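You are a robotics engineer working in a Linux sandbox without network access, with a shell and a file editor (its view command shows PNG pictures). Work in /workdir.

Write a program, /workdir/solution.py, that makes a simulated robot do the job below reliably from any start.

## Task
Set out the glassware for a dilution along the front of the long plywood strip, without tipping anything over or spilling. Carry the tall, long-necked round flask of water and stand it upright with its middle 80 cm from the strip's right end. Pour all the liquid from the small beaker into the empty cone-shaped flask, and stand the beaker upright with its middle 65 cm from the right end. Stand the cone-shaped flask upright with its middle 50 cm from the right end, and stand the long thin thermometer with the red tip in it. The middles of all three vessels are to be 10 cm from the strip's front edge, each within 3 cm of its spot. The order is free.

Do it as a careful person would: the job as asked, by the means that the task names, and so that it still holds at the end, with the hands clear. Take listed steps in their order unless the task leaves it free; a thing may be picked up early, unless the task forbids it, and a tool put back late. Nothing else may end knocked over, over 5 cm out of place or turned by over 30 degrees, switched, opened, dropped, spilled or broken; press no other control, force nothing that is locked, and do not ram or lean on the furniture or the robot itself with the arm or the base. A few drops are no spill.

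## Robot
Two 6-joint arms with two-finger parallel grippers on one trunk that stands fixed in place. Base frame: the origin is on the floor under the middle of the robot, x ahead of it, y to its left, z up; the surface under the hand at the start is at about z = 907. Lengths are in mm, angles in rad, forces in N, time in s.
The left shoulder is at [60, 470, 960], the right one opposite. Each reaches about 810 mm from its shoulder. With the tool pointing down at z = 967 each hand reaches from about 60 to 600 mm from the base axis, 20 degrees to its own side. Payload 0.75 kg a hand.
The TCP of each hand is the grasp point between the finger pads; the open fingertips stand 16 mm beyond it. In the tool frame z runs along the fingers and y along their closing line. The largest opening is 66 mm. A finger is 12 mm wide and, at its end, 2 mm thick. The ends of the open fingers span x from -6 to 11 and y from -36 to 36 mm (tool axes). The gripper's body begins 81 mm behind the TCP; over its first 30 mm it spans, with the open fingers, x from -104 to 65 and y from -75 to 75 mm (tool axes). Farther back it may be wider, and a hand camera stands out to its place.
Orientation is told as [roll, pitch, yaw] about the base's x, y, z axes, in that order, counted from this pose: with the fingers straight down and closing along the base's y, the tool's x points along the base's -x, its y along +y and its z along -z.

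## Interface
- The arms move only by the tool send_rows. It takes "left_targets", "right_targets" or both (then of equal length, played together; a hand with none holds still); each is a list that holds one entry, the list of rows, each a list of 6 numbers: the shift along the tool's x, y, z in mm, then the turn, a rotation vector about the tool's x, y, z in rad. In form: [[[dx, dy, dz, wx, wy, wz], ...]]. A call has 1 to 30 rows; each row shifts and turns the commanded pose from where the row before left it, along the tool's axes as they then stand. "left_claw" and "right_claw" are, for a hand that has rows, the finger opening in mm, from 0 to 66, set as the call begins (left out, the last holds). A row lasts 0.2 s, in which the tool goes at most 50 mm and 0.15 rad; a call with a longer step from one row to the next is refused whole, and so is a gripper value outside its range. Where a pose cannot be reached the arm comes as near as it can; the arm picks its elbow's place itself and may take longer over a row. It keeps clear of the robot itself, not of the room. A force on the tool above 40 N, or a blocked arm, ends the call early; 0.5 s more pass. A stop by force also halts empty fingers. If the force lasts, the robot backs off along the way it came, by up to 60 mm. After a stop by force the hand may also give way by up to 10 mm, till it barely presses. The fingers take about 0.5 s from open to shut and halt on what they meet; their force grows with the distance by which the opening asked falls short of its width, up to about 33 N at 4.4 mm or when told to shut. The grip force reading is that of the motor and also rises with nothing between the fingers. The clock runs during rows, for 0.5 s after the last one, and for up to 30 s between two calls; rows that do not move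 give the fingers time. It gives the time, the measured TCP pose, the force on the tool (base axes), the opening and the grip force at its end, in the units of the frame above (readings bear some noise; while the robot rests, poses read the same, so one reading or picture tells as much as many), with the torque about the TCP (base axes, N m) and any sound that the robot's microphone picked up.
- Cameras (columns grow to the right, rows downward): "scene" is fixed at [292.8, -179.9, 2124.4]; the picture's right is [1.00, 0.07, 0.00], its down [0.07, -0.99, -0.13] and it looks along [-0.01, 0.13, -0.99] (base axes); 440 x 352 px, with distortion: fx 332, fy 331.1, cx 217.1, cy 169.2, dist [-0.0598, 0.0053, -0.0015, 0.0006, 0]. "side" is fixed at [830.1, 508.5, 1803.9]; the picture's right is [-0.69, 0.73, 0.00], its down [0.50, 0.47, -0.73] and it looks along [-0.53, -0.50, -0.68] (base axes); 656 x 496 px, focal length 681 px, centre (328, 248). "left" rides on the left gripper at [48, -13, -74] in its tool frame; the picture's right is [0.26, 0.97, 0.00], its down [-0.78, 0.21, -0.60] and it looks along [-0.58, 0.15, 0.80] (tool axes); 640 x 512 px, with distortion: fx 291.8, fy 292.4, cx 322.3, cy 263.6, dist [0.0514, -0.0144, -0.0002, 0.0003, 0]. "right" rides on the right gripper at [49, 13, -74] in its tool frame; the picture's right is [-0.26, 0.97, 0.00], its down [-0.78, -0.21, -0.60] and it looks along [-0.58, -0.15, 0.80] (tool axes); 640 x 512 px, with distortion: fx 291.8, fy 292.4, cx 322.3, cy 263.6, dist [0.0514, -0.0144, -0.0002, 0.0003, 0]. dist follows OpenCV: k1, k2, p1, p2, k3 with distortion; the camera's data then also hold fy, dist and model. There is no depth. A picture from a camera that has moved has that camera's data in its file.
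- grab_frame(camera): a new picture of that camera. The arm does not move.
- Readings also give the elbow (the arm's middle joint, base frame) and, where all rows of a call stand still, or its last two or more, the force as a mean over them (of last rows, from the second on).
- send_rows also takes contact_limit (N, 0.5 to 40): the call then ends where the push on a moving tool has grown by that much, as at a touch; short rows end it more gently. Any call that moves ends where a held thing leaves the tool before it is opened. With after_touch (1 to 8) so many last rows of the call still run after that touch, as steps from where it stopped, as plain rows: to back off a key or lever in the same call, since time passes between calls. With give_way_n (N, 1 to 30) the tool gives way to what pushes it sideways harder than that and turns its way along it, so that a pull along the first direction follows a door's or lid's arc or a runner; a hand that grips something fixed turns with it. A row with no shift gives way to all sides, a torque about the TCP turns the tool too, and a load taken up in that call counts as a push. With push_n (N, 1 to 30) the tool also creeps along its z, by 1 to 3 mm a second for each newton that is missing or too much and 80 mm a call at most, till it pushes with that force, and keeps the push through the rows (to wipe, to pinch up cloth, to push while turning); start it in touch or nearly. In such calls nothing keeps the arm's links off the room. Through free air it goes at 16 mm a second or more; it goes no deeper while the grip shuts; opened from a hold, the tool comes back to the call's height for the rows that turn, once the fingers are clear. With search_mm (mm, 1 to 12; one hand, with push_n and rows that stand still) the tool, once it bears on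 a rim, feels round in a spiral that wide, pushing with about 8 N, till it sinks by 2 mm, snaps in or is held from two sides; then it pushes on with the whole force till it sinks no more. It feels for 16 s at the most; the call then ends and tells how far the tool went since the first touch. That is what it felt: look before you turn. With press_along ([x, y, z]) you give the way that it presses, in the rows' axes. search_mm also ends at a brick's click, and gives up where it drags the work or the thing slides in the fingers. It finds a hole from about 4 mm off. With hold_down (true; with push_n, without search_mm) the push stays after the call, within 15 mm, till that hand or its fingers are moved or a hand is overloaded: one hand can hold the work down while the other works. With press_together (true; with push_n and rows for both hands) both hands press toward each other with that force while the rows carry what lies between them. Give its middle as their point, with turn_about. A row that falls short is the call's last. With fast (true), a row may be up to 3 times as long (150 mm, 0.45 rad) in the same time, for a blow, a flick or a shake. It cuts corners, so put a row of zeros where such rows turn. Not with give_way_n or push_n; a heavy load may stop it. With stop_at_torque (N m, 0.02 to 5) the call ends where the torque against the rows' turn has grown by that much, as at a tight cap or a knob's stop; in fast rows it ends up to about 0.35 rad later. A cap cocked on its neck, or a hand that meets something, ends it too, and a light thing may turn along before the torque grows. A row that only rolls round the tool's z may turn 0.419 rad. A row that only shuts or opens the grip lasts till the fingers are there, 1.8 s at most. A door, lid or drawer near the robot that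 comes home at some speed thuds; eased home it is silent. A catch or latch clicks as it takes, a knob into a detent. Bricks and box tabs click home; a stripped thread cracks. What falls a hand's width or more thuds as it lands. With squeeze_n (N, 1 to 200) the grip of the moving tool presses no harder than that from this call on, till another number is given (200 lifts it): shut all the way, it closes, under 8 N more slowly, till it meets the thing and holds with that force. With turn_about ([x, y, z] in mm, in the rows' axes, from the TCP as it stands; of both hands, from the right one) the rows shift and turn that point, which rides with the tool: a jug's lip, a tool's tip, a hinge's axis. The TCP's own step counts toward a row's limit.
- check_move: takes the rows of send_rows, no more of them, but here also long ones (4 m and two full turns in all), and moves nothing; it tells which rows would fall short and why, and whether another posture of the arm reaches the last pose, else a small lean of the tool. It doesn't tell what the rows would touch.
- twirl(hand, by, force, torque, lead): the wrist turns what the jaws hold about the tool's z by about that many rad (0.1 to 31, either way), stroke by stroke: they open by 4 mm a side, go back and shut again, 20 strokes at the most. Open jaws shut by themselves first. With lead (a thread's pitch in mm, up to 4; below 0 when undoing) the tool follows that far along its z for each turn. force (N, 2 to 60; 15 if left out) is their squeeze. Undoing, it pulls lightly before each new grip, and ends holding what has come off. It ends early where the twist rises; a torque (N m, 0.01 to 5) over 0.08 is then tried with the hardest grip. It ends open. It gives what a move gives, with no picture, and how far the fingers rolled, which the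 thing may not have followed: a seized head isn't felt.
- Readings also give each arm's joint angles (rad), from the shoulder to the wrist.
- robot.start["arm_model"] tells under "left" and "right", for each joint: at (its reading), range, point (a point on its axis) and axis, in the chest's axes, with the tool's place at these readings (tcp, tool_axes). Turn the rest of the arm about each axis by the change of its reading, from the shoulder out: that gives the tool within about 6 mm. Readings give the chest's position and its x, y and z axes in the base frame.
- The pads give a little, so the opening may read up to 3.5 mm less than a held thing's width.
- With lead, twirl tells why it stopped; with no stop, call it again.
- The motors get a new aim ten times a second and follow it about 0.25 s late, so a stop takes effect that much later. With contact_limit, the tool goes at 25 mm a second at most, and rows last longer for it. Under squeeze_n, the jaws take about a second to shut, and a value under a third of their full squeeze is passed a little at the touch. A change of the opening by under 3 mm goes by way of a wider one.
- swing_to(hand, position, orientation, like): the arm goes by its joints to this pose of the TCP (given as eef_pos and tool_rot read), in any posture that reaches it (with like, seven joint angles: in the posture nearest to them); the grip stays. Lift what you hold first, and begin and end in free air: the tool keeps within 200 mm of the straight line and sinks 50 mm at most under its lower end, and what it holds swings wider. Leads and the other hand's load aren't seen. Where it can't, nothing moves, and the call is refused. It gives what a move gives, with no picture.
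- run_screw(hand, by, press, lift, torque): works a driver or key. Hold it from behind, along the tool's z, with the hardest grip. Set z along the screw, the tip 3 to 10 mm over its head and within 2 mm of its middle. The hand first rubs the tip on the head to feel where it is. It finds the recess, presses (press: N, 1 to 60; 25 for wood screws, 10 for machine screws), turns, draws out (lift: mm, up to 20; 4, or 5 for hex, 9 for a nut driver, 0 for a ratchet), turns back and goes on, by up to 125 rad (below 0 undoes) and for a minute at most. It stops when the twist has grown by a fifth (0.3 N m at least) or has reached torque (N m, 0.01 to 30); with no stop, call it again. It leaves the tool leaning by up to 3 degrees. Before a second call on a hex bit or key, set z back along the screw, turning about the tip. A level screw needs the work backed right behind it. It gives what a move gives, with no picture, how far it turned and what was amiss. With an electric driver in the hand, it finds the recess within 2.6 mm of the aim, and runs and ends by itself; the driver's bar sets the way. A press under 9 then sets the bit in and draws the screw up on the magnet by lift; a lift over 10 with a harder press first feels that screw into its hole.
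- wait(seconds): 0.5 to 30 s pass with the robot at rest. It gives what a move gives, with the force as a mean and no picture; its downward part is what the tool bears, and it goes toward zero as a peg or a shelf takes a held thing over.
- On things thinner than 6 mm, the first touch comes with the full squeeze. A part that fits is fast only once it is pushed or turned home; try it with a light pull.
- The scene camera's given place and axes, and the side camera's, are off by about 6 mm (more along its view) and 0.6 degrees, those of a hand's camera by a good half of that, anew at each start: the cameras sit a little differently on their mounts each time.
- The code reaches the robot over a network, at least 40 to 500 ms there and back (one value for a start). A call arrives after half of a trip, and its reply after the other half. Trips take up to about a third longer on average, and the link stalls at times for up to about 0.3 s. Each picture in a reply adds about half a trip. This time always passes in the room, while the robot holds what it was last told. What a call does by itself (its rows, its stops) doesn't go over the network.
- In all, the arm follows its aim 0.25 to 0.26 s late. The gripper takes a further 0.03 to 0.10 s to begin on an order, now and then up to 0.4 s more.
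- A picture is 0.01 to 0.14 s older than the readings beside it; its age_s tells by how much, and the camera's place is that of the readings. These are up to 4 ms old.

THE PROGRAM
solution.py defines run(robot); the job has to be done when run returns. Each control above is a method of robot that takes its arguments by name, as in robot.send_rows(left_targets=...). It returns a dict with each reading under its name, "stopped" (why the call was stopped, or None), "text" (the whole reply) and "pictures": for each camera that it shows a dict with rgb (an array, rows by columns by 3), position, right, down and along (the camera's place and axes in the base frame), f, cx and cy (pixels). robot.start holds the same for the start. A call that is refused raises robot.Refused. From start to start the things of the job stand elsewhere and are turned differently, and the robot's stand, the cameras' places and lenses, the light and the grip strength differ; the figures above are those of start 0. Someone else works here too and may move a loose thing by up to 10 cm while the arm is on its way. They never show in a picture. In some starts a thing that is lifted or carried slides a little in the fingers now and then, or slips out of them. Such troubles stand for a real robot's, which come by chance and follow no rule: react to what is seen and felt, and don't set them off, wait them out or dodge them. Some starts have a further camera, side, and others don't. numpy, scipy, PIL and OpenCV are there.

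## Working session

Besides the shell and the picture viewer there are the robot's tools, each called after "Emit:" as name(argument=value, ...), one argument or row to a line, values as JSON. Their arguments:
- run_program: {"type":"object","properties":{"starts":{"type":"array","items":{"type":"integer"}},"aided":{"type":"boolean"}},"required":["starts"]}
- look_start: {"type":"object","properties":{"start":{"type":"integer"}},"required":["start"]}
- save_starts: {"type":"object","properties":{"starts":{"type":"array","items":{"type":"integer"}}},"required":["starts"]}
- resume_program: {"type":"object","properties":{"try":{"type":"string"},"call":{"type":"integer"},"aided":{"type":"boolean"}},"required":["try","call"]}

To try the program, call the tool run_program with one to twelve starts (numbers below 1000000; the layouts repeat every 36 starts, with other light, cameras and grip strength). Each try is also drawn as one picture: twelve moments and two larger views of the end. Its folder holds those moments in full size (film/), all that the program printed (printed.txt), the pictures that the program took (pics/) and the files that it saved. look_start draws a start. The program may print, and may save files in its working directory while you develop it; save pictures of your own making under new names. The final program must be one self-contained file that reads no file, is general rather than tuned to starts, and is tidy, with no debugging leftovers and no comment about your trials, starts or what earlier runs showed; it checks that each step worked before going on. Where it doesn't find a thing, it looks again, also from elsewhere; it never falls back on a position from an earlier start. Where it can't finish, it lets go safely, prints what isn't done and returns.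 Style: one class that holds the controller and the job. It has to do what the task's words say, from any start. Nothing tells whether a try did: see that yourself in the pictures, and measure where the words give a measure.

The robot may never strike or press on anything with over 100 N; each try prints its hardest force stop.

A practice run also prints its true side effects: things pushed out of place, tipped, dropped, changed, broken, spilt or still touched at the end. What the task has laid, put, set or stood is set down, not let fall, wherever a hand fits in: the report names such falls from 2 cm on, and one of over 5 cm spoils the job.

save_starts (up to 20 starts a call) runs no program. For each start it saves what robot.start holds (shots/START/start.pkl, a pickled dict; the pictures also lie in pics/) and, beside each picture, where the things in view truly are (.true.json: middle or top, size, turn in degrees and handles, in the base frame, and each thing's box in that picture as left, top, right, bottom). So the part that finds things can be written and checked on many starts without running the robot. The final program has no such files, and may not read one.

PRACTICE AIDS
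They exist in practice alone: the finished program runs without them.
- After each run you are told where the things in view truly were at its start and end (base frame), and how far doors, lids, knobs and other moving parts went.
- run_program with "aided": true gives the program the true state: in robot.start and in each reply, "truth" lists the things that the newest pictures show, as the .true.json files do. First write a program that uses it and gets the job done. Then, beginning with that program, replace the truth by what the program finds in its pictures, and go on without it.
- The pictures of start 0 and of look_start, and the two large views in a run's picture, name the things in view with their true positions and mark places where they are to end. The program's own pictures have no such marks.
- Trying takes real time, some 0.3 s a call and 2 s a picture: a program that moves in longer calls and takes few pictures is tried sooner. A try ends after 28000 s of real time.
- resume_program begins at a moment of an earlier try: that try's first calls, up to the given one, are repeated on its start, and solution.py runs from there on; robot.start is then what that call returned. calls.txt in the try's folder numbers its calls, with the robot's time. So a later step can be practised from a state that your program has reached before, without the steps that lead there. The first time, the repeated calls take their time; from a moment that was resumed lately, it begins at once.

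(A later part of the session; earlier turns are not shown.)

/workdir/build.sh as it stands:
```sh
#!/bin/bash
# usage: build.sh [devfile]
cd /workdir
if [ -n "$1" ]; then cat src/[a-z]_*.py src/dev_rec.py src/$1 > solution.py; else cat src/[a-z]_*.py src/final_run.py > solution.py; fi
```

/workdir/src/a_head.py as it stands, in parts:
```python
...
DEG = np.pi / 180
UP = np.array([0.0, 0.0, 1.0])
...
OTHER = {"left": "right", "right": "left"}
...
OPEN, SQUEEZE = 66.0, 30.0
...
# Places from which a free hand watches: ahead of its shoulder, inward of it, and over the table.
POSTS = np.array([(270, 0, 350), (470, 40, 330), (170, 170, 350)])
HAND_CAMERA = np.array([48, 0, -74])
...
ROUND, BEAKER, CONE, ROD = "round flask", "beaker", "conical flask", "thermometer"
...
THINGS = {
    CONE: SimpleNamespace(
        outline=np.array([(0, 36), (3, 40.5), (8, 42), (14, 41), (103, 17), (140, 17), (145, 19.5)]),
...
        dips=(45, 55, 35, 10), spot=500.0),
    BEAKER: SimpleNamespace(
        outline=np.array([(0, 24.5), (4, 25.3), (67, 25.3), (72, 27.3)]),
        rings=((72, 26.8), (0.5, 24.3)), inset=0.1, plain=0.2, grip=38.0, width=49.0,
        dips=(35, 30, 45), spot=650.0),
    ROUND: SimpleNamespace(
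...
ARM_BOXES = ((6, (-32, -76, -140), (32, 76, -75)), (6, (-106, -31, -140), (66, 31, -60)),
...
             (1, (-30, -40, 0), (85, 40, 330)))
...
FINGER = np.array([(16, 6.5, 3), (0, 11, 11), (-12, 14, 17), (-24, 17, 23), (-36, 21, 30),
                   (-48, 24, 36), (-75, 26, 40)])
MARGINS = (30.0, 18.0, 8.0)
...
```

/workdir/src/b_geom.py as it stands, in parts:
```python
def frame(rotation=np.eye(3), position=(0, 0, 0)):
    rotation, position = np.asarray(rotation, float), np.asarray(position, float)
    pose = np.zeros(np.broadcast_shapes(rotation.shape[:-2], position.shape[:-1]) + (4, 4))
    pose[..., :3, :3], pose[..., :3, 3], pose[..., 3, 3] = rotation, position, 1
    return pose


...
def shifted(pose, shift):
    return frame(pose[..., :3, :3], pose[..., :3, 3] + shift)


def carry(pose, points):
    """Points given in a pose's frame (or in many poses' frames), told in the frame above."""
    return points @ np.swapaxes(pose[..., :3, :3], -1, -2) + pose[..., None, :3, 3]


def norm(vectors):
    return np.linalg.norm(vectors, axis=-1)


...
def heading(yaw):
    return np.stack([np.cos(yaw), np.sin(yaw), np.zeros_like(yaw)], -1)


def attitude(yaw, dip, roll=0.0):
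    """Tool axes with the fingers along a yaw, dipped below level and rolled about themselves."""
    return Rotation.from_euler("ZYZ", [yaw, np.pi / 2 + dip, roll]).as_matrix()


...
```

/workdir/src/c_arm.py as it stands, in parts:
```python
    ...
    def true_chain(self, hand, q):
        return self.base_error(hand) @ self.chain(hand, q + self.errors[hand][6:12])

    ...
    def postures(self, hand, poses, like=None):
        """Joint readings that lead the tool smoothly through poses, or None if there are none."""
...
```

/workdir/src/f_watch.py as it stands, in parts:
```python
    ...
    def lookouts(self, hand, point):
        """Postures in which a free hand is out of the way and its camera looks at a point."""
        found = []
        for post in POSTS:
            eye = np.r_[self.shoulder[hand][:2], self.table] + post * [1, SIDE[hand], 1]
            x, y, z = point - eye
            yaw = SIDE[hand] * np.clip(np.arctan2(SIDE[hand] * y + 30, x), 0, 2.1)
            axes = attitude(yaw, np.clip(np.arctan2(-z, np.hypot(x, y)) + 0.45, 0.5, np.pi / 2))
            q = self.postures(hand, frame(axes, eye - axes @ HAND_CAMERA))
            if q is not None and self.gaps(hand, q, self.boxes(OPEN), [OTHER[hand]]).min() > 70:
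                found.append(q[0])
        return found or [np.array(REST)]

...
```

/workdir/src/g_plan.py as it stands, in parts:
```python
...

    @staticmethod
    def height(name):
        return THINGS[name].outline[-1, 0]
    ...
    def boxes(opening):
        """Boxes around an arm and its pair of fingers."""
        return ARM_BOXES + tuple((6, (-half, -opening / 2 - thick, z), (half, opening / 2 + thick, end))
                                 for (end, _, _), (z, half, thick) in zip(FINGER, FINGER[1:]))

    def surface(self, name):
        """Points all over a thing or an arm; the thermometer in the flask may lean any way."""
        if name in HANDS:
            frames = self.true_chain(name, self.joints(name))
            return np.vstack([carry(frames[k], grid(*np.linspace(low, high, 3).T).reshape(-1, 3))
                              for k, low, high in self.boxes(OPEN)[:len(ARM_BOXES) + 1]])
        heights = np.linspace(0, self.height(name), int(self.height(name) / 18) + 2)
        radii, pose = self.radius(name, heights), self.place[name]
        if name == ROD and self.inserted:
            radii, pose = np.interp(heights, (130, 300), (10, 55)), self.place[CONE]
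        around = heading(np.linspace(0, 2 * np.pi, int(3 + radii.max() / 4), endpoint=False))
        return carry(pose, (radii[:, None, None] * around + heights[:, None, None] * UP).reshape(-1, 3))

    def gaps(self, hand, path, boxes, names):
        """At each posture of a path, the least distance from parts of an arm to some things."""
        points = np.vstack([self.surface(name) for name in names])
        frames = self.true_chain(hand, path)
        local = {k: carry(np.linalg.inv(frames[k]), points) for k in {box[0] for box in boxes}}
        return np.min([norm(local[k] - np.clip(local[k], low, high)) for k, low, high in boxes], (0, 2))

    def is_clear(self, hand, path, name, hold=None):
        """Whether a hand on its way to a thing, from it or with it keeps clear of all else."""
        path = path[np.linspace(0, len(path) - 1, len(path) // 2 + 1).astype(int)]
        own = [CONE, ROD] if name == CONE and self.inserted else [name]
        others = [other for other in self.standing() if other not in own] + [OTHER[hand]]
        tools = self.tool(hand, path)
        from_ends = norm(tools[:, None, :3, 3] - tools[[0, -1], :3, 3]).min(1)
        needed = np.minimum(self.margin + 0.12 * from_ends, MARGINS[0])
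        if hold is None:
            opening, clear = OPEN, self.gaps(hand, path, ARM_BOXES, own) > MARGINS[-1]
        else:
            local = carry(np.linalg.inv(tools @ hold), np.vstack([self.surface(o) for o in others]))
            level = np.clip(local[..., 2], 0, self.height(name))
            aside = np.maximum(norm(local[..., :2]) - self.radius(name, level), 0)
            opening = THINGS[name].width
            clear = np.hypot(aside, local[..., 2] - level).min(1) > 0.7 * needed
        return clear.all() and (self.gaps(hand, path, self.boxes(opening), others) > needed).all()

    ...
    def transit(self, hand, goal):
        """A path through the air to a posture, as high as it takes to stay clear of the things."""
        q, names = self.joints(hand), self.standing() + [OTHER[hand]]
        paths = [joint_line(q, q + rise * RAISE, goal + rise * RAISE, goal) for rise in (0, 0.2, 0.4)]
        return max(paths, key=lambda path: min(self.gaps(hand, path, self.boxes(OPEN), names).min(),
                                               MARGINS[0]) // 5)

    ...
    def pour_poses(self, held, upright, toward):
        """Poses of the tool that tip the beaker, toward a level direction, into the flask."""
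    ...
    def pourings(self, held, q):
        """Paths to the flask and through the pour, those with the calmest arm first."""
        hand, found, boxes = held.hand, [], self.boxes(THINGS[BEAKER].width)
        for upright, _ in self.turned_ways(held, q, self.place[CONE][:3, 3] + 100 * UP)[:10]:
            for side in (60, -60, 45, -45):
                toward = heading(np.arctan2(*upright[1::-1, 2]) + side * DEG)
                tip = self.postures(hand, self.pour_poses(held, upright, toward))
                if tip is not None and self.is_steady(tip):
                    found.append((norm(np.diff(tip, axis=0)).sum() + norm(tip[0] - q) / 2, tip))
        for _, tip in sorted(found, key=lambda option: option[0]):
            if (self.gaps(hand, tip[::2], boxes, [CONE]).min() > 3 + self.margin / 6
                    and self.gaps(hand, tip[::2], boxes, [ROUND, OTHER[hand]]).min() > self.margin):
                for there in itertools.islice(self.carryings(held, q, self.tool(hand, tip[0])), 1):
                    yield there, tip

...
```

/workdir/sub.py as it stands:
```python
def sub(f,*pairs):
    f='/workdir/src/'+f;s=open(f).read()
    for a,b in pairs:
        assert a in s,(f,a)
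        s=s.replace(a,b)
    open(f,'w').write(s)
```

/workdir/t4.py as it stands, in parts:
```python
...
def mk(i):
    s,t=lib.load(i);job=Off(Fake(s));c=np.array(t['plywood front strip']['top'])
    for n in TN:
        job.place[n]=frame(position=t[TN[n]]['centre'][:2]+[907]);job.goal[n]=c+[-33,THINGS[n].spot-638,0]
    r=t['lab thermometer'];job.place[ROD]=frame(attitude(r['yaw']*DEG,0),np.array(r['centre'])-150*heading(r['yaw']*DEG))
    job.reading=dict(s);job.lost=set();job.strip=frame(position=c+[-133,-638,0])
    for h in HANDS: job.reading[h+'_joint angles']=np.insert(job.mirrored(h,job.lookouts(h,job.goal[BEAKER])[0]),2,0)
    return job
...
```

```bash
cd /workdir && python3 - <<'E'
from sub import sub
import re
s=open('src/g_plan.py').read()
a=s.index("    @staticmethod\n    def boxes");b=s.index("    def surface")
s=s[:a]+s[b:]
a=s.index("    def gaps");b=s.index("    def is_clear")
s=s[:a]+'''    def gaps(self, hand, path, names, opening=OPEN):
        """At each posture of a path, the least distance from an arm to some things.

        With no opening, the fingers are left out.
        """
        points = np.vstack([self.surface(name) for name in names])
        frames = self.true_chain(hand, path)
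        local = {k: carry(np.linalg.inv(frames[k]), points) for k in {box[0] for box in ARM_BOXES}}
        gaps = [norm(local[k] - np.clip(local[k], low, high)) for k, low, high in ARM_BOXES]
        if opening is not None:
            z = np.clip(local[6][..., 2], FINGER[-1, 0], FINGER[0, 0])
            size = np.stack([np.interp(-z, -FINGER[:, 0], column) for column in FINGER.T[1:]], -1)
            aside = np.maximum(np.abs(local[6][..., :2]) - size - (0, opening / 2), 0)
            gaps.append(np.hypot(0.9 * norm(aside), local[6][..., 2] - z))
        return np.min(gaps, (0, 2))

'''+s[b:]
open('src/g_plan.py','w').write(s)
sub('g_plan.py',("""                              for k, low, high in self.boxes(OPEN)[:len(ARM_BOXES) + 1]])""","""                              for k, low, high in ARM_BOXES + ((6, (0, -36, -20), (0, 36, 16)),)])"""),
("self.gaps(hand, path, ARM_BOXES, own)","self.gaps(hand, path, own, None)"),("self.boxes(opening), others)","others, opening)"),("self.boxes(OPEN), names).min(),\n                                               MARGINS","names).min(), MARGINS"),
("hand, found, boxes = held.hand, [], self.boxes(THINGS[BEAKER].width)","hand, found, width = held.hand, [], THINGS[BEAKER].width"),("boxes, [CONE])","[CONE], width)"),("boxes, [ROUND, OTHER[hand]])","[ROUND, OTHER[hand]], width)"),("(60, -60, 45, -45)","(55, -55, 45, -45, 35, -35)"))
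sub('f_watch.py',("self.boxes(OPEN), [OTHER[hand]])","[OTHER[hand]])"))
sub('a_head.py',("grip=38.0","grip=34.0"),("dips=(35, 30, 45)","dips=(42, 35, 50)"),("(470, 40, 330), (170, 170, 350)","(170, 170, 350), (430, 30, 310)"))
E
./build.sh; cat > t9.py <<'E'
from t4 import *
job=mk(4);job.place[CONE]=frame(position=job.goal[CONE]);h='left'
for dip in (35,42,50):
  g=frame(attitude(0,dip*DEG),job.place[BEAKER][:3,3]+34*UP);H=SimpleNamespace(hand=h,name=BEAKER,hold=np.linalg.inv(g)@job.place[BEAKER])
  for side in (35,45,55,65):
    o=[];gap=None
    for R in (400,500,600,650,700,750):
        job.place[CONE]=frame(position=np.r_[(job.shoulder[h]+R*heading(np.array(-1.)))[:2],907]);ok=[]
        for off in range(-90,91,10):
            U=frame(attitude(-1+off*DEG,dip*DEG));tip=job.postures(h,job.pour_poses(H,U,heading(np.array(-1+(off+side)*DEG))))
            if tip is not None and tip[:,4].min()>.3: ok.append(off);gap=job.gaps(h,tip,[CONE],49).min()
        o.append('%d:%s'%(R,''.join('#' if x in ok else '.' for x in range(-90,91,10))))
    print(dip,side,'%.1f'%gap,*o)
E
timeout 300 python3 t9.py
```

```text
35 35 15.1 400:..........######### 500:...........######.. 600:..............#.... 650:................... 700:................... 750:...................
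35 45 11.1 400:.........#########. 500:.........########.. 600:............###.... 650:................... 700:................... 750:...................
35 55 6.6 400:........########... 500:.........#######... 600:..........#####.... 650:............#...... 700:................... 750:...................
35 65 2.2 400:......########..... 500:......##.#####..... 600:........######..... 650:..........###...... 700:................... 750:...................
42 35 15.3 400:...........######## 500:...........######.. 600:..............#.... 650:................... 700:................... 750:...................
42 45 11.2 400:..........########. 500:..........#######.. 600:............###.... 650:................... 700:................... 750:...................
42 55 5.8 400:........########... 500:........########... 600:...........###..... 650:............#...... 700:................... 750:...................
42 65 0.7 400:.......########.... 500:.......########.... 600:.........#####..... 650:..........###...... 700:................... 750:...................
50 35 14.8 400:............####### 500:............#####.. 600:................... 650:................... 700:................... 750:...................
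50 45 10.0 400:..........######### 500:..........#######.. 600:.............#..... 650:................... 700:................... 750:...................
50 55 4.6 400:.........########.. 500:.........########.. 600:...........###..... 650:................... 700:................... 750:...................
50 65 0.0 400:........########... 500:.......#########... 600:.........####...... 650:...........#....... 700:................... 750:...................
```

```bash
cd /workdir && python3 - <<'E'
from sub import sub
sub('a_head.py',("grip=34.0","grip=28.0"),("dips=(42, 35, 50)","dips=(40, 48)"))
E
./build.sh; cat > t9.py <<'E'
from t4 import *
job=mk(4);job.place[CONE]=frame(position=job.goal[CONE]);h='left'
for dip in (40,48):
  g=frame(attitude(0,dip*DEG),job.place[BEAKER][:3,3]+28*UP);H=SimpleNamespace(hand=h,name=BEAKER,hold=np.linalg.inv(g)@job.place[BEAKER])
  for side in (45,55,65,75,85):
    o=[];gap=None
    for R in (400,500,600,640,680,720):
        job.place[CONE]=frame(position=np.r_[(job.shoulder[h]+R*heading(np.array(-1.)))[:2],907]);ok=[]
        for off in range(-90,91,10):
            U=frame(attitude(-1+off*DEG,dip*DEG));P=job.pour_poses(H,U,heading(np.array(-1+(off+side)*DEG)));tip=job.postures(h,P)
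            if tip is not None and tip[:,4].min()>.3:
                ok.append(off)
                if gap is None: gap=[job.gaps(h,job.postures(h,shifted(P,e*UP)),[CONE],49) for e in (0,5,10,15)]
        o.append('%d:%s'%(R,''.join('#' if x in ok else '.' for x in range(-50,91,10))))
    print(dip,side,np.min(gap,1).round(),np.argmin(gap,1),*o)
E
timeout 300 python3 t9.py
```

```text
40 45 [14. 15. 17. 19.] [15 15 13 13] 400:.....#########. 500:.....########.. 600:........###.... 640:............... 680:............... 720:...............
40 55 [10. 10. 13. 16.] [15 15 15 15] 400:....########... 500:....########... 600:......####..... 640:........#...... 680:............... 720:...............
40 65 [ 4.  5.  8. 13.] [15 15 15 15] 400:...#######..... 500:...#######..... 600:.....#####..... 640:......###...... 680:.......#....... 720:...............
40 75 [0. 0. 5. 9.] [13 16 20 23] 400:..#######...... 500:.########...... 600:...######...... 640:....#####...... 680:......#........ 720:...............
40 85 [0. 0. 0. 0.] [10 12 18 23] 400:.######........ 500:#######........ 600:..######....... 640:...#####....... 680:....###........ 720:...............
48 45 [13. 14. 17. 20.] [16 15 15 13] 400:......######### 500:......#######.. 600:........##..... 640:............... 680:............... 720:...............
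48 55 [ 8.  9. 12. 16.] [15 15 15 15] 400:.....########.. 500:.....########.. 600:.......###..... 640:........#...... 680:............... 720:...............
48 65 [ 2.  3.  7. 12.] [15 15 16 16] 400:....#######.... 500:...########.... 600:.....#####..... 640:......##....... 680:............... 720:...............
48 75 [0. 0. 1. 4.] [12 15 21 24] 400:..########..... 500:..########..... 600:....#####...... 640:.....###....... 680:............... 720:...............
48 85 [0. 0. 0. 0.] [10 12 18 21] 400:.#######....... 500:.########...... 600:..#######...... 640:....###........ 680:.....#......... 720:...............
```

```bash
cd /workdir && ls && wc -l src/* && cat build.sh sub.py && cat src/a_head.py src/b_geom.py
```

```text
ba.py
ba2.py
build.sh
dump.py
fit.py
fit2.py
fitlib.py
lib.py
mont.py
off.py
pick_survey.py
pics
prof.py
runs
servo.py
servo2.py
shots
solution.py
src
start0
sub.py
t1.py
t2.py
t3.py
t4.py
t5.py
t6.py
t7.py
t8.py
t9.py
tmp
   82 src/a_head.py
  109 src/b_geom.py
  148 src/c_arm.py
  144 src/d_calib.py
   26 src/dev1.py
   79 src/dev2.py
   77 src/dev3.py
   45 src/dev_rec.py
  181 src/e_see.py
  125 src/f_watch.py
    4 src/final_run.py
  232 src/g_plan.py
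  213 src/h_job.py
 1465 total
#!/bin/bash
# usage: build.sh [devfile]
cd /workdir
if [ -n "$1" ]; then cat src/[a-z]_*.py src/dev_rec.py src/$1 > solution.py; else cat src/[a-z]_*.py src/final_run.py > solution.py; fi
def sub(f,*pairs):
    f='/workdir/src/'+f;s=open(f).read()
    for a,b in pairs:
        assert a in s,(f,a)
        s=s.replace(a,b)
    open(f,'w').write(s)
"""Sets out the glassware for a dilution along the front of the plywood strip.

The arms first look over the bench. Those pictures calibrate joints and cameras and show where
the strip and the glassware are. Then the job is planned and done step by step, with a new look
before each grasp and after each release. Lengths are in mm, angles in rad, poses are 4 x 4
matrices in the base frame.
"""
import itertools
from types import SimpleNamespace

import cv2
import numpy as np
from scipy.spatial.transform import Rotation

DEG = np.pi / 180
UP = np.array([0.0, 0.0, 1.0])
HANDS = ("left", "right")
SIDE = {"left": -1, "right": 1}
OTHER = {"left": "right", "right": "left"}

# Arm: axis and link of each joint, and how far the soft joints stay behind their command.
JOINT_AXES = (2, 1, 1, 2, 1, 2)
LINKS = np.array([[0, 0, 0], [59.55, 0, 300], [0, 0, 200], [0, 0, 100], [0, 0, 70], [0, 0, 129.7]])
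LINK_WEIGHTS = np.array([0, 7.8, 3.1, 4.0, 1.1, 6.9])
SAG_PER_NM = np.array([0, 3.3, 1.6, 10, 6, 0]) * 1e-3
DEAD_BAND = np.array([2.3, 9.7, 5.3, 2.2, 2.3, 2.0]) * 1e-3
DEAD_BAND_PER_SAG = 0.45
OPEN, SQUEEZE = 66.0, 30.0

# Postures of the right arm, high over the bench; the left arm takes their mirror image.
REST = (0.0, -0.3, 1.3, 0.0, 1.95, 0.0)
SURVEY = (REST, (0.1, 0.4, 0.75, 1.1, 2.05, -1.0), (0.9, 0.2, 0.95, -0.8, 2.0, -1.8),
          (0.9, 0.0, 1.05, 0.0, 2.0, 0.9), (0.8, -0.3, 1.4, -0.2, 1.2, 2.7),
          (0.1, 0.3, 0.7, 0.4, 1.7, 2.2), (0.3, -0.4, 1.4, 0.5, 1.6, 2.1))
# The change of posture that raises a hand.
RAISE = np.array([0, -0.5, -0.5, 0, 0, 0])
# Places from which a free hand watches: ahead of its shoulder, inward of it, and over the table.
POSTS = np.array([(270, 0, 350), (170, 170, 350), (430, 30, 310)])
HAND_CAMERA = np.array([48, 0, -74])

# Things. outline and rings: (height, radius). inset: how far inside the outline the glass shows its
# edge. grip, width: where the fingers take it, and what they then read. dips: how steeply they may
# point, in degrees. spot: its distance from the strip's right end when the job is done.
ROUND, BEAKER, CONE, ROD = "round flask", "beaker", "conical flask", "thermometer"
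VESSELS = (CONE, BEAKER, ROUND)
THINGS = {
    CONE: SimpleNamespace(
        outline=np.array([(0, 36), (3, 40.5), (8, 42), (14, 41), (103, 17), (140, 17), (145, 19.5)]),
        rings=((144, 17.5), (0.5, 30.7)), inset=1.3, plain=0.25, grip=122.0, width=34.0,
        dips=(45, 55, 35, 10), spot=500.0),
    BEAKER: SimpleNamespace(
        outline=np.array([(0, 24.5), (4, 25.3), (67, 25.3), (72, 27.3)]),
        rings=((72, 26.8), (0.5, 24.3)), inset=0.1, plain=0.2, grip=28.0, width=49.0,
        dips=(40, 48), spot=650.0),
    ROUND: SimpleNamespace(
        outline=np.array([(0, 20), (8, 28), (18, 33.5), (28, 36), (38, 36), (48, 33), (58, 28.5),
                          (70, 21), (82, 13.5), (95, 10.3), (205, 10.3), (210, 12)]),
        rings=((208.5, 10.3), (33, 35.5)), inset=1.7, plain=0.2, grip=172.0, width=21.0,
        dips=(45, 55, 35, 20), spot=800.0),
    ROD: SimpleNamespace(outline=np.array([(0, 3.7), (300, 3.7)]), rings=(), inset=1.0, plain=0.3,
                         grip=200.0, width=9.5),
}
FROM_FRONT, STRIP_DEPTH = 100.0, 290.0
# Along the thermometer: the middle of the red tip and of the yellow collar.
RED_TIP, COLLAR = 7.5, 280.0

# Boxes around the gripper's rail and cameras, wrist, forearm and upper arm: the frame of the arm
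# that each rides on, and two corners.
ARM_BOXES = ((6, (-32, -76, -140), (32, 76, -75)), (6, (-106, -31, -140), (66, 31, -60)),
             (6, (-45, -45, -225), (45, 45, -140)), (2, (-35, -35, 0), (35, 35, 300)),
             (1, (-30, -40, 0), (85, 40, 330)))
# Sections of a finger: place along the tool's z, half width, thickness.
FINGER = np.array([(16, 6.5, 3), (0, 11, 11), (-12, 14, 17), (-24, 17, 23), (-36, 21, 30),
                   (-48, 24, 36), (-75, 26, 40)])
MARGINS = (30.0, 18.0, 8.0)
LIFT, HOVER = 18.0, 260.0

# Pouring: the beaker's tilt, and its lip's place past the middle of the flask's mouth and over it.
POUR = np.array([(0, -65, 30), (30, -28, 27), (48, -4, 25), (60, 1, 19), (75, 1, 14), (90, 1, 10),
                 (115, 2, 9)]) * [DEG, 1, 1]
TILTS = np.linspace(0, POUR[-1, 0], 31)
POUR_PACE = 7.0


def frame(rotation=np.eye(3), position=(0, 0, 0)):
    rotation, position = np.asarray(rotation, float), np.asarray(position, float)
    pose = np.zeros(np.broadcast_shapes(rotation.shape[:-2], position.shape[:-1]) + (4, 4))
    pose[..., :3, :3], pose[..., :3, 3], pose[..., 3, 3] = rotation, position, 1
    return pose


def turn(vector):
    return Rotation.from_rotvec(vector).as_matrix()


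def turn_of(pose):
    return Rotation.from_matrix(pose[..., :3, :3]).as_rotvec()


def about(vector, point):
    """The motion that turns by a rotation vector about a point."""
    rotation = turn(vector)
    return frame(rotation, point - rotation @ point)


def shifted(pose, shift):
    return frame(pose[..., :3, :3], pose[..., :3, 3] + shift)


def carry(pose, points):
    """Points given in a pose's frame (or in many poses' frames), told in the frame above."""
    return points @ np.swapaxes(pose[..., :3, :3], -1, -2) + pose[..., None, :3, 3]


def norm(vectors):
    return np.linalg.norm(vectors, axis=-1)


def unit(vectors):
    return vectors / (norm(vectors)[..., None] + 1e-12)


def heading(yaw):
    return np.stack([np.cos(yaw), np.sin(yaw), np.zeros_like(yaw)], -1)


def attitude(yaw, dip, roll=0.0):
    """Tool axes with the fingers along a yaw, dipped below level and rolled about themselves."""
    return Rotation.from_euler("ZYZ", [yaw, np.pi / 2 + dip, roll]).as_matrix()


def line(*poses):
    """Poses in short steps along straight lines through the given ones."""
    steps = [poses[0][None]]
    for a, b in zip(poses, poses[1:]):
        shift, twist = b[:3, 3] - a[:3, 3], turn_of(b @ np.linalg.inv(a))
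        share = np.linspace(0, 1, int(max(norm(shift) / 12, norm(twist) / 0.07)) + 2)[1:, None]
        steps.append(frame(turn(share * twist) @ a[:3, :3], a[:3, 3] + share * shift))
    return np.concatenate(steps)


def joint_line(*postures):
    steps = [np.array(postures[:1])]
    for a, b in zip(postures, postures[1:]):
        steps.append(np.linspace(a, b, int(np.abs(b - a).max() / 0.04) + 2)[1:])
    return np.concatenate(steps)


def sample(image, pixels):
    """Values of an image at pixel positions; zero outside of it."""
    flat = pixels.reshape(-1, 2).astype(np.float32)
    rows = np.resize(flat, (len(flat) // 512 + 1, 512, 2))
    values = cv2.remap(image, rows, None, cv2.INTER_LINEAR).reshape((-1,) + image.shape[2:])
    return values[:len(flat)].reshape(pixels.shape[:-1] + image.shape[2:])


def grid(*axes):
    return np.stack(np.meshgrid(*axes, indexing="ij"), -1)


def blurred(image, sigma):
    return cv2.GaussianBlur(image, (0, 0), max(sigma, 0.3))


class Setback(Exception):
    """A step did not work out; the job looks again and goes on from what it finds."""


class Job:
    def __init__(self, robot):
        self.robot = robot
        self.reading = robot.start
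        model, chest = robot.start["arm_model"], np.array(robot.start["chest position"])
        self.shoulder = {h: chest + model[h]["point"][1] for h in HANDS}
        self.limits = np.delete(model["right"]["range"], 2, 0) + [0.11, -0.11]
        self.table = 907.0
        # Errors of each arm: base turn and shift, joint offsets, camera mount turn and shift.
        self.errors = {h: np.zeros(18) for h in HANDS}
        self.aim = {h: self.joints(h) - self.sag(h, self.joints(h)) for h in HANDS}
        self.sense = {h: np.zeros(6) for h in HANDS}
        self.trim = {h: np.zeros(6) for h in HANDS}
        self.cameras = tuple(robot.start["pictures"])
        self.views, self.matches = [], []
        # Poses of the things, with z from foot to top, and the spots at which the vessels end.
        self.place, self.goal = {}, {}
        self.strip = None
        self.margin = MARGINS[0]
        self.order = [CONE, BEAKER, ROUND, ROD]
        self.lost = set(THINGS)
        self.held = None
        self.poured = self.inserted = False
```

```bash
cd /workdir && cat src/c_arm.py src/d_calib.py
```

```text
    # ------------------------------------------------------------------ kinematics

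    def joints(self, hand):
        """Joint readings, counted the same way round for both arms."""
        return self.mirrored(hand, np.delete(self.reading[hand + "_joint angles"], 2))

    @staticmethod
    def mirrored(hand, posture):
        return np.array(posture) * [SIDE[hand], 1, 1, SIDE[hand], 1, SIDE[hand]]

    def chain(self, hand, q):
        """Frames of the six joints and of the tool of an arm without errors."""
        q = np.asarray(q)
        rotation, position, frames = np.eye(3), self.shoulder[hand], []
        for j, (axis, link) in enumerate(zip(JOINT_AXES, LINKS)):
            rotation = rotation @ turn(q[..., j, None] * np.eye(3)[axis])
            frames.append(frame(rotation, position))
            position = position + rotation @ link
        return np.array(frames + [frame(rotation, position)])

    def base_error(self, hand):
        return shifted(about(self.errors[hand][:3], self.shoulder[hand]), self.errors[hand][3:6])

    def true_chain(self, hand, q):
        return self.base_error(hand) @ self.chain(hand, q + self.errors[hand][6:12])

    def tool(self, hand, q=None):
        """Where the tool truly is, now or at the given joint readings."""
        return self.true_chain(hand, self.joints(hand) if q is None else q)[-1]

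    def postures(self, hand, poses, like=None):
        """Joint readings that lead the tool smoothly through poses, or None if there are none."""
        poses = np.linalg.inv(self.base_error(hand)) @ poses.reshape(-1, 4, 4)
        wrist = poses[:, :3, 3] - LINKS[4:, 2].sum() * poses[:, :3, 2] - self.shoulder[hand]
        upper, fore, crook = norm(LINKS[1]), LINKS[2:4, 2].sum(), np.arctan2(*LINKS[1, ::2])
        reach, radius = norm(wrist), norm(wrist[:, :2])
        if reach.max() > 0.985 * (upper + fore) or radius.min() < 90 or reach.min() < 170:
            return None
        bend = np.arccos((reach ** 2 - upper ** 2 - fore ** 2) / (2 * upper * fore))
        lean = (np.arctan2(radius, wrist[:, 2])
                - np.arctan2(fore * np.sin(bend), upper + fore * np.cos(bend)))
        waist = np.arctan2(wrist[:, 1], wrist[:, 0])
        forearm = Rotation.from_euler("ZY", np.c_[waist, lean + bend]).as_matrix()
        r = np.swapaxes(forearm, 1, 2) @ poses[:, :3, :3]
        q = np.c_[waist, lean - crook, bend + crook, np.arctan2(r[:, 1, 2], r[:, 0, 2]),
                  np.arccos(np.clip(r[:, 2, 2], -1, 1)), np.arctan2(r[:, 2, 1], -r[:, 2, 0])]
        flipped = q * [1, 1, 1, 1, -1, 1] - np.pi * np.sign(q) * [0, 0, 0, 1, 0, 1]
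        if like is not None and norm(flipped[0] - like) < norm(q[0] - like):
            q = flipped
        q = q - self.errors[hand][6:12]
        within = (q > self.limits[:, 0]).all() and (q < self.limits[:, 1]).all()
        smooth = np.abs(np.diff(q, axis=0)).max(initial=0) < 0.5 and np.abs(q[:, 4]).min() > 0.15
        return q if within and smooth else None

    # ------------------------------------------------------------------ motion

    def sag(self, hand, q):
        """How far the arm's own weight pulls each joint off its command."""
        frames = self.chain(hand, q)
        points = frames[..., :3, 3]
        centres = (points[:-1] + points[1:]) / 2
        torques = [sum(LINK_WEIGHTS[k] * np.cross(UP, centres[k] - points[j]) for k in range(j, 6))
                   * frames[j, ..., :3, axis] for j, axis in enumerate(JOINT_AXES)]
        return np.sum(torques, -1).T / 1000 * SAG_PER_NM

    def progress(self, hand, path, pace):
        """Rows that it takes to each point of a path, at a pace in mm a row."""
        poses = self.chain(hand, path)[-1]
        steps = np.linalg.inv(poses[:-1]) @ poses[1:]
        size = np.max([norm(steps[:, :3, 3]), 280 * norm(turn_of(steps)),
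                       160 * np.abs(np.diff(path, axis=0)).max(1)], 0)
        return np.r_[0, np.cumsum(size / pace + 1e-6)]

    def aims(self, hand, wanted):
        """Commands, ahead by friction and sag, that make the joints pass the wanted readings."""
        senses = []
        for step in np.diff(wanted, axis=0):
            self.sense[hand] = np.clip(self.sense[hand] + step / 1e-3, -1, 1)
            senses.append(self.sense[hand])
        sag = self.sag(hand, wanted[1:])
        friction = (DEAD_BAND + DEAD_BAND_PER_SAG * np.abs(sag)) * senses
        return wanted[1:] - sag + friction - self.trim[hand]

    def send(self, aims, **options):
        """Plays joint commands as rows; rows that would be too long are split."""
        aims = {h: np.vstack([self.aim[h], a]) for h, a in aims.items()}
        while True:
            poses = {h: self.chain(h, a)[-1] for h, a in aims.items()}
            steps = {h: np.linalg.inv(p[:-1]) @ p[1:] for h, p in poses.items()}
            rows = {h: np.c_[s[:, :3, 3], turn_of(s)].round(6) for h, s in steps.items()}
            long = np.flatnonzero(np.any([(norm(r[:, :3]) > 49) | (norm(r[:, 3:]) > 0.147)
                                          for r in rows.values()], 0))
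            if not len(long):
                break
            aims = {h: np.insert(a, long + 1, (a[long] + a[long + 1]) / 2, 0)
                    for h, a in aims.items()}
        count = len(next(iter(rows.values())))
        for part in np.array_split(np.arange(count), -(-count // 30)):
            targets = {h + "_targets": [r[part].tolist()] for h, r in rows.items()}
            self.reading = self.robot.send_rows(**targets, **options)
            for hand in aims:
                self.aim[hand] = aims[hand][part[-1] + 1]
            trouble = self.reading["stopped"] or next(
                (key for key in self.reading if "out of reach" in key), None)
            if trouble:
                for hand in aims:
                    self.aim[hand], self.trim[hand] = self.joints(hand), np.zeros(6)
                raise Setback(f"a move ended early: {trouble}")

    def drive(self, paths, pace=32.0):
        """Moves one arm or both along paths of joint readings, starting and ending gently."""
        paths = {h: np.vstack([self.joints(h), p]) for h, p in paths.items()}
        progress = {h: self.progress(h, p, pace) for h, p in paths.items()}
        count = int(np.ceil(max(p[-1] for p in progress.values()))) + 2
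        speed = np.minimum(np.minimum(np.arange(1, count + 1), np.arange(count, 0, -1)), 3)
        share = np.r_[0, np.cumsum(speed)] / speed.sum()
        aims = {}
        for hand, path in paths.items():
            wanted = [np.interp(share * progress[hand][-1], progress[hand], j) for j in path.T]
            aims[hand] = self.aims(hand, np.transpose(wanted))
        self.send(aims)
        for hand, path in paths.items():
            self.trim[hand] = np.clip(self.trim[hand] + 0.6 * (self.joints(hand) - path[-1]),
                                      -0.04, 0.04)

    def reach(self, hand, poses):
        """The joints' path from where they are through some poses."""
        path = self.postures(hand, poses, self.joints(hand))
        if path is None or np.abs(path[0] - self.joints(hand)).max() > 0.5:
            raise Setback("a pose is out of reach")
        return path

    def move(self, hand, *poses, pace=20.0, within=None):
        """Moves the tool along straight lines and, if asked, corrects where it came to rest."""
        path = self.reach(hand, line(self.tool(hand), *poses)[1:])
        self.drive({hand: path}, pace)
        for _ in range(3 if within else 0):
            if norm((self.tool(hand) - poses[-1])[:3, 3]) < within:
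                break
            self.drive({hand: path[-1:]}, 4.0)

    def fingers(self, hand, opening, rows=4, **options):
        self.send({hand: [self.aim[hand]] * rows}, **{hand + "_claw": float(opening)}, **options)
        return self.opening(hand)

    def opening(self, hand):
        return self.reading[hand + "_grip_width"]

    # ------------------------------------------------------------------ cameras

    @staticmethod
    def camera_pose(picture):
        u, _, vt = np.linalg.svd(np.array([picture["right"], picture["down"], picture["along"]]).T)
        return frame(u @ vt, picture["position"])

    def look(self, camera, picture=None):
        """Takes a picture and tells where its camera truly was."""
        picture = picture or self.robot.grab_frame(camera=camera)["pictures"][camera]
        lens = np.array([[picture["f"], 0, picture["cx"]],
                         [0, picture.get("fy", picture["f"]), picture["cy"]], [0, 0, 1]])
        view = SimpleNamespace(
            camera=camera, rgb=np.ascontiguousarray(picture["rgb"], np.uint8), lens=lens,
            dist=np.array(picture.get("dist", np.zeros(5)), float), read=self.camera_pose(picture),
            q={h: self.joints(h) for h in HANDS}, opening={h: self.opening(h) for h in HANDS},
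            slack=np.zeros(6), edges=None, depth=None)
        if camera not in HANDS:
            view.slack = next((v.slack for v in self.views if v.camera == camera), view.slack)
        view.pose = self.corrected(view)
        return view

    def corrected(self, view, errors=None):
        pose = view.read
        if view.camera in HANDS:
            hand, q = view.camera, view.q[view.camera]
            errors = self.errors[hand] if errors is None else errors
            base = shifted(about(errors[:3], self.shoulder[hand]), errors[3:6])
            read, true = self.chain(hand, [q, q + errors[6:12]])[-1]
            pose = base @ true @ np.linalg.inv(read) @ pose @ frame(turn(errors[12:15]), errors[15:])
        return frame(turn(view.slack[:3]) @ pose[:3, :3], pose[:3, 3] + view.slack[3:])

    @staticmethod
    def project(view, points):
        local = (points - view.pose[:3, 3]) @ view.pose[:3, :3]
        x, y = np.moveaxis(local[..., :2] / np.maximum(local[..., 2:], 1e-3), -1, 0)
        k1, k2, p1, p2, k3 = view.dist
        r2 = x * x + y * y
        gain = 1 + r2 * (k1 + r2 * (k2 + r2 * k3))
        bent = np.stack([x * gain + 2 * p1 * x * y + p2 * (r2 + 2 * x * x),
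                         y * gain + p1 * (r2 + 2 * y * y) + 2 * p2 * x * y], -1)
        pixels = bent * np.diag(view.lens)[:2] + view.lens[:2, 2]
        return np.where((r2 < 2.6)[..., None], pixels, -1e3)

    @staticmethod
    def rays(view, pixels):
        """Directions through pixels, in the camera's axes."""
        flat = cv2.undistortPoints(np.array(pixels, float).reshape(-1, 1, 2), view.lens, view.dist)
        return unit(np.c_[flat[:, 0], np.ones(len(flat))])

    # ------------------------------------------------------------------ calibration

    @staticmethod
    def wooden(rgb):
        red, green, blue = np.moveaxis(rgb.astype(np.float32), -1, 0)
        return (red > 120) & (green > 0.68 * red) & (green < 1.1 * red) & (blue < 0.88 * green)

    def remember(self, view):
        """Adds a view to those that calibrate the robot, and matches it with them."""
        grey = cv2.cvtColor(view.rgb, cv2.COLOR_RGB2GRAY)
        keys, marks = cv2.SIFT_create(1800, contrastThreshold=0.01).detectAndCompute(grey, None)
        if len(keys) < 20:
            return
        view.pixels = np.array([k.pt for k in keys]) - 0.25
        view.rays = self.rays(view, view.pixels)
        view.marks = np.sqrt(marks / (marks.sum(1, keepdims=True) + 1e-6))
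        view.on_wood = self.wooden(sample(cv2.blur(view.rgb, (9, 9)), view.pixels))
        for index, other in enumerate(self.views):
            likeness = view.marks @ other.marks.T
            a, b = np.arange(len(likeness)), likeness.argmax(1)
            best = likeness[a, b]
            good = best >= likeness.max(0)[b]
            likeness[a, b] = 0
            good &= 1 - best < 0.64 * (1 - likeness.max(1))
            good &= norm(view.pixels - other.pixels[b]) > 4
            a, b = a[good], b[good]
            if len(a) >= 8 and norm((view.pose - other.pose)[:3, 3]) > 30:
                self.matches.append((len(self.views), index, view.rays[a], other.rays[b],
                                     view.on_wood[a] & other.on_wood[b]))
        self.views.append(view)

    def misfits(self, i, j, rays_a, rays_b, on_wood):
        """Angles by which matched rays miss each other, and miss each other on the table top.

        Each comes with its slopes for the two cameras' turns and shifts and the table's height.
        """
        pose_a, pose_b = self.views[i].pose, self.views[j].pose
        a, b = rays_a @ pose_a[:3, :3].T, rays_b @ pose_b[:3, :3].T
        gap = pose_a[:3, 3] - pose_b[:3, 3]
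        along, normal = unit(gap), np.cross(a, b)
        miss = normal @ along
        turn_a, turn_b = np.cross(a, np.cross(b, along)), np.cross(b, np.cross(along, a))
        shift = (normal - miss[:, None] * along) / norm(gap)
        size = np.hypot(norm(turn_a), norm(turn_b))[:, None] + 0.02
        slopes = np.c_[turn_a, shift, turn_b, -shift, np.zeros(len(a))]
        yield miss[:, None] / size, (slopes / size)[:, None]

        flat = on_wood & (a[:, 2] < -0.35) & (b[:, 2] < -0.35)
        spots, slopes, size = [], [], 0
        for pose, ray in ((pose_a, a[flat]), (pose_b, b[flat])):
            arm = ray * (self.table - pose[2, 3]) / ray[:, 2:]
            onto = np.eye(3)[:2] - (ray[:, :2] / ray[:, 2:])[:, :, None] * UP
            spots.append((pose[:3, 3] + arm)[:, :2])
            slopes.append(np.concatenate([np.cross(arm[:, None], onto), onto], 2))
            size = np.hypot(size, norm(arm) / ray[:, 2])
        rise = slopes[1][..., 5:] - slopes[0][..., 5:]
        yield ((spots[0] - spots[1]) / size[:, None],
               np.concatenate([slopes[0], -slopes[1], rise], 2) / size[:, None, None])

    def calibrate(self, tolerances):
        """Fits the arms' errors, the fixed cameras' poses and the table's height to the matches."""
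        arm = np.r_[np.array([0.4, 0.5, 0.1]) * DEG, 2, 2, 2, np.array([1, 1, 1, 3, 2, 3]) * DEG,
                    np.array([0.3, 0.3, 0.3]) * DEG, 3, 3, 4]
        spread = np.concatenate([arm, arm] + [
            np.repeat([0.03 * DEG, 0.25] if v.camera in HANDS else [0.6 * DEG, 6], 3)
            for v in self.views] + [[10]])
        size = 6 * len(self.views) + 1
        links = np.c_[np.zeros((size, 36)), np.eye(size)]
        for i, view in enumerate(self.views):
            for k in range(18 if view.camera in HANDS else 0):
                nudged = self.corrected(view, self.errors[view.camera] + 1e-4 * np.eye(18)[k])
                change = np.r_[turn_of(nudged @ np.linalg.inv(view.pose)),
                               (nudged - view.pose)[:3, 3]]
                links[6 * i:6 * i + 6, 18 * HANDS.index(view.camera) + k] = change / 1e-4
        for tolerance in tolerances:
            curvature, pull = np.zeros((size, size)), np.zeros(size)
            for match in self.matches:
                where = np.r_[6 * match[0] + np.arange(6), 6 * match[1] + np.arange(6), size - 1]
                for miss, slopes in itertools.islice(self.misfits(*match), 1 + (tolerance < 0.01)):
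                    trust = 1 / (1 + (norm(miss) / tolerance) ** 2) / max(tolerance / 2, 2e-3)
                    slopes = (slopes * trust[:, None, None]).reshape(-1, 13)
                    curvature[np.ix_(where, where)] += slopes.T @ slopes
                    pull[where] += slopes.T @ (miss * trust[:, None]).ravel()
            now = np.concatenate([self.errors[h] for h in HANDS]
                                 + [v.slack for v in self.views] + [[0]])
            step = -np.linalg.solve(links.T @ curvature @ links + np.diag(spread ** -2.0),
                                    links.T @ pull + now / spread ** 2)
            self.table += step[-1]
            for hand, change in zip(HANDS, step[:36].reshape(2, 18)):
                self.errors[hand] += change
            for view, change in zip(self.views, step[36:-1].reshape(-1, 6)):
                view.slack += change
                view.pose = self.corrected(view)
```

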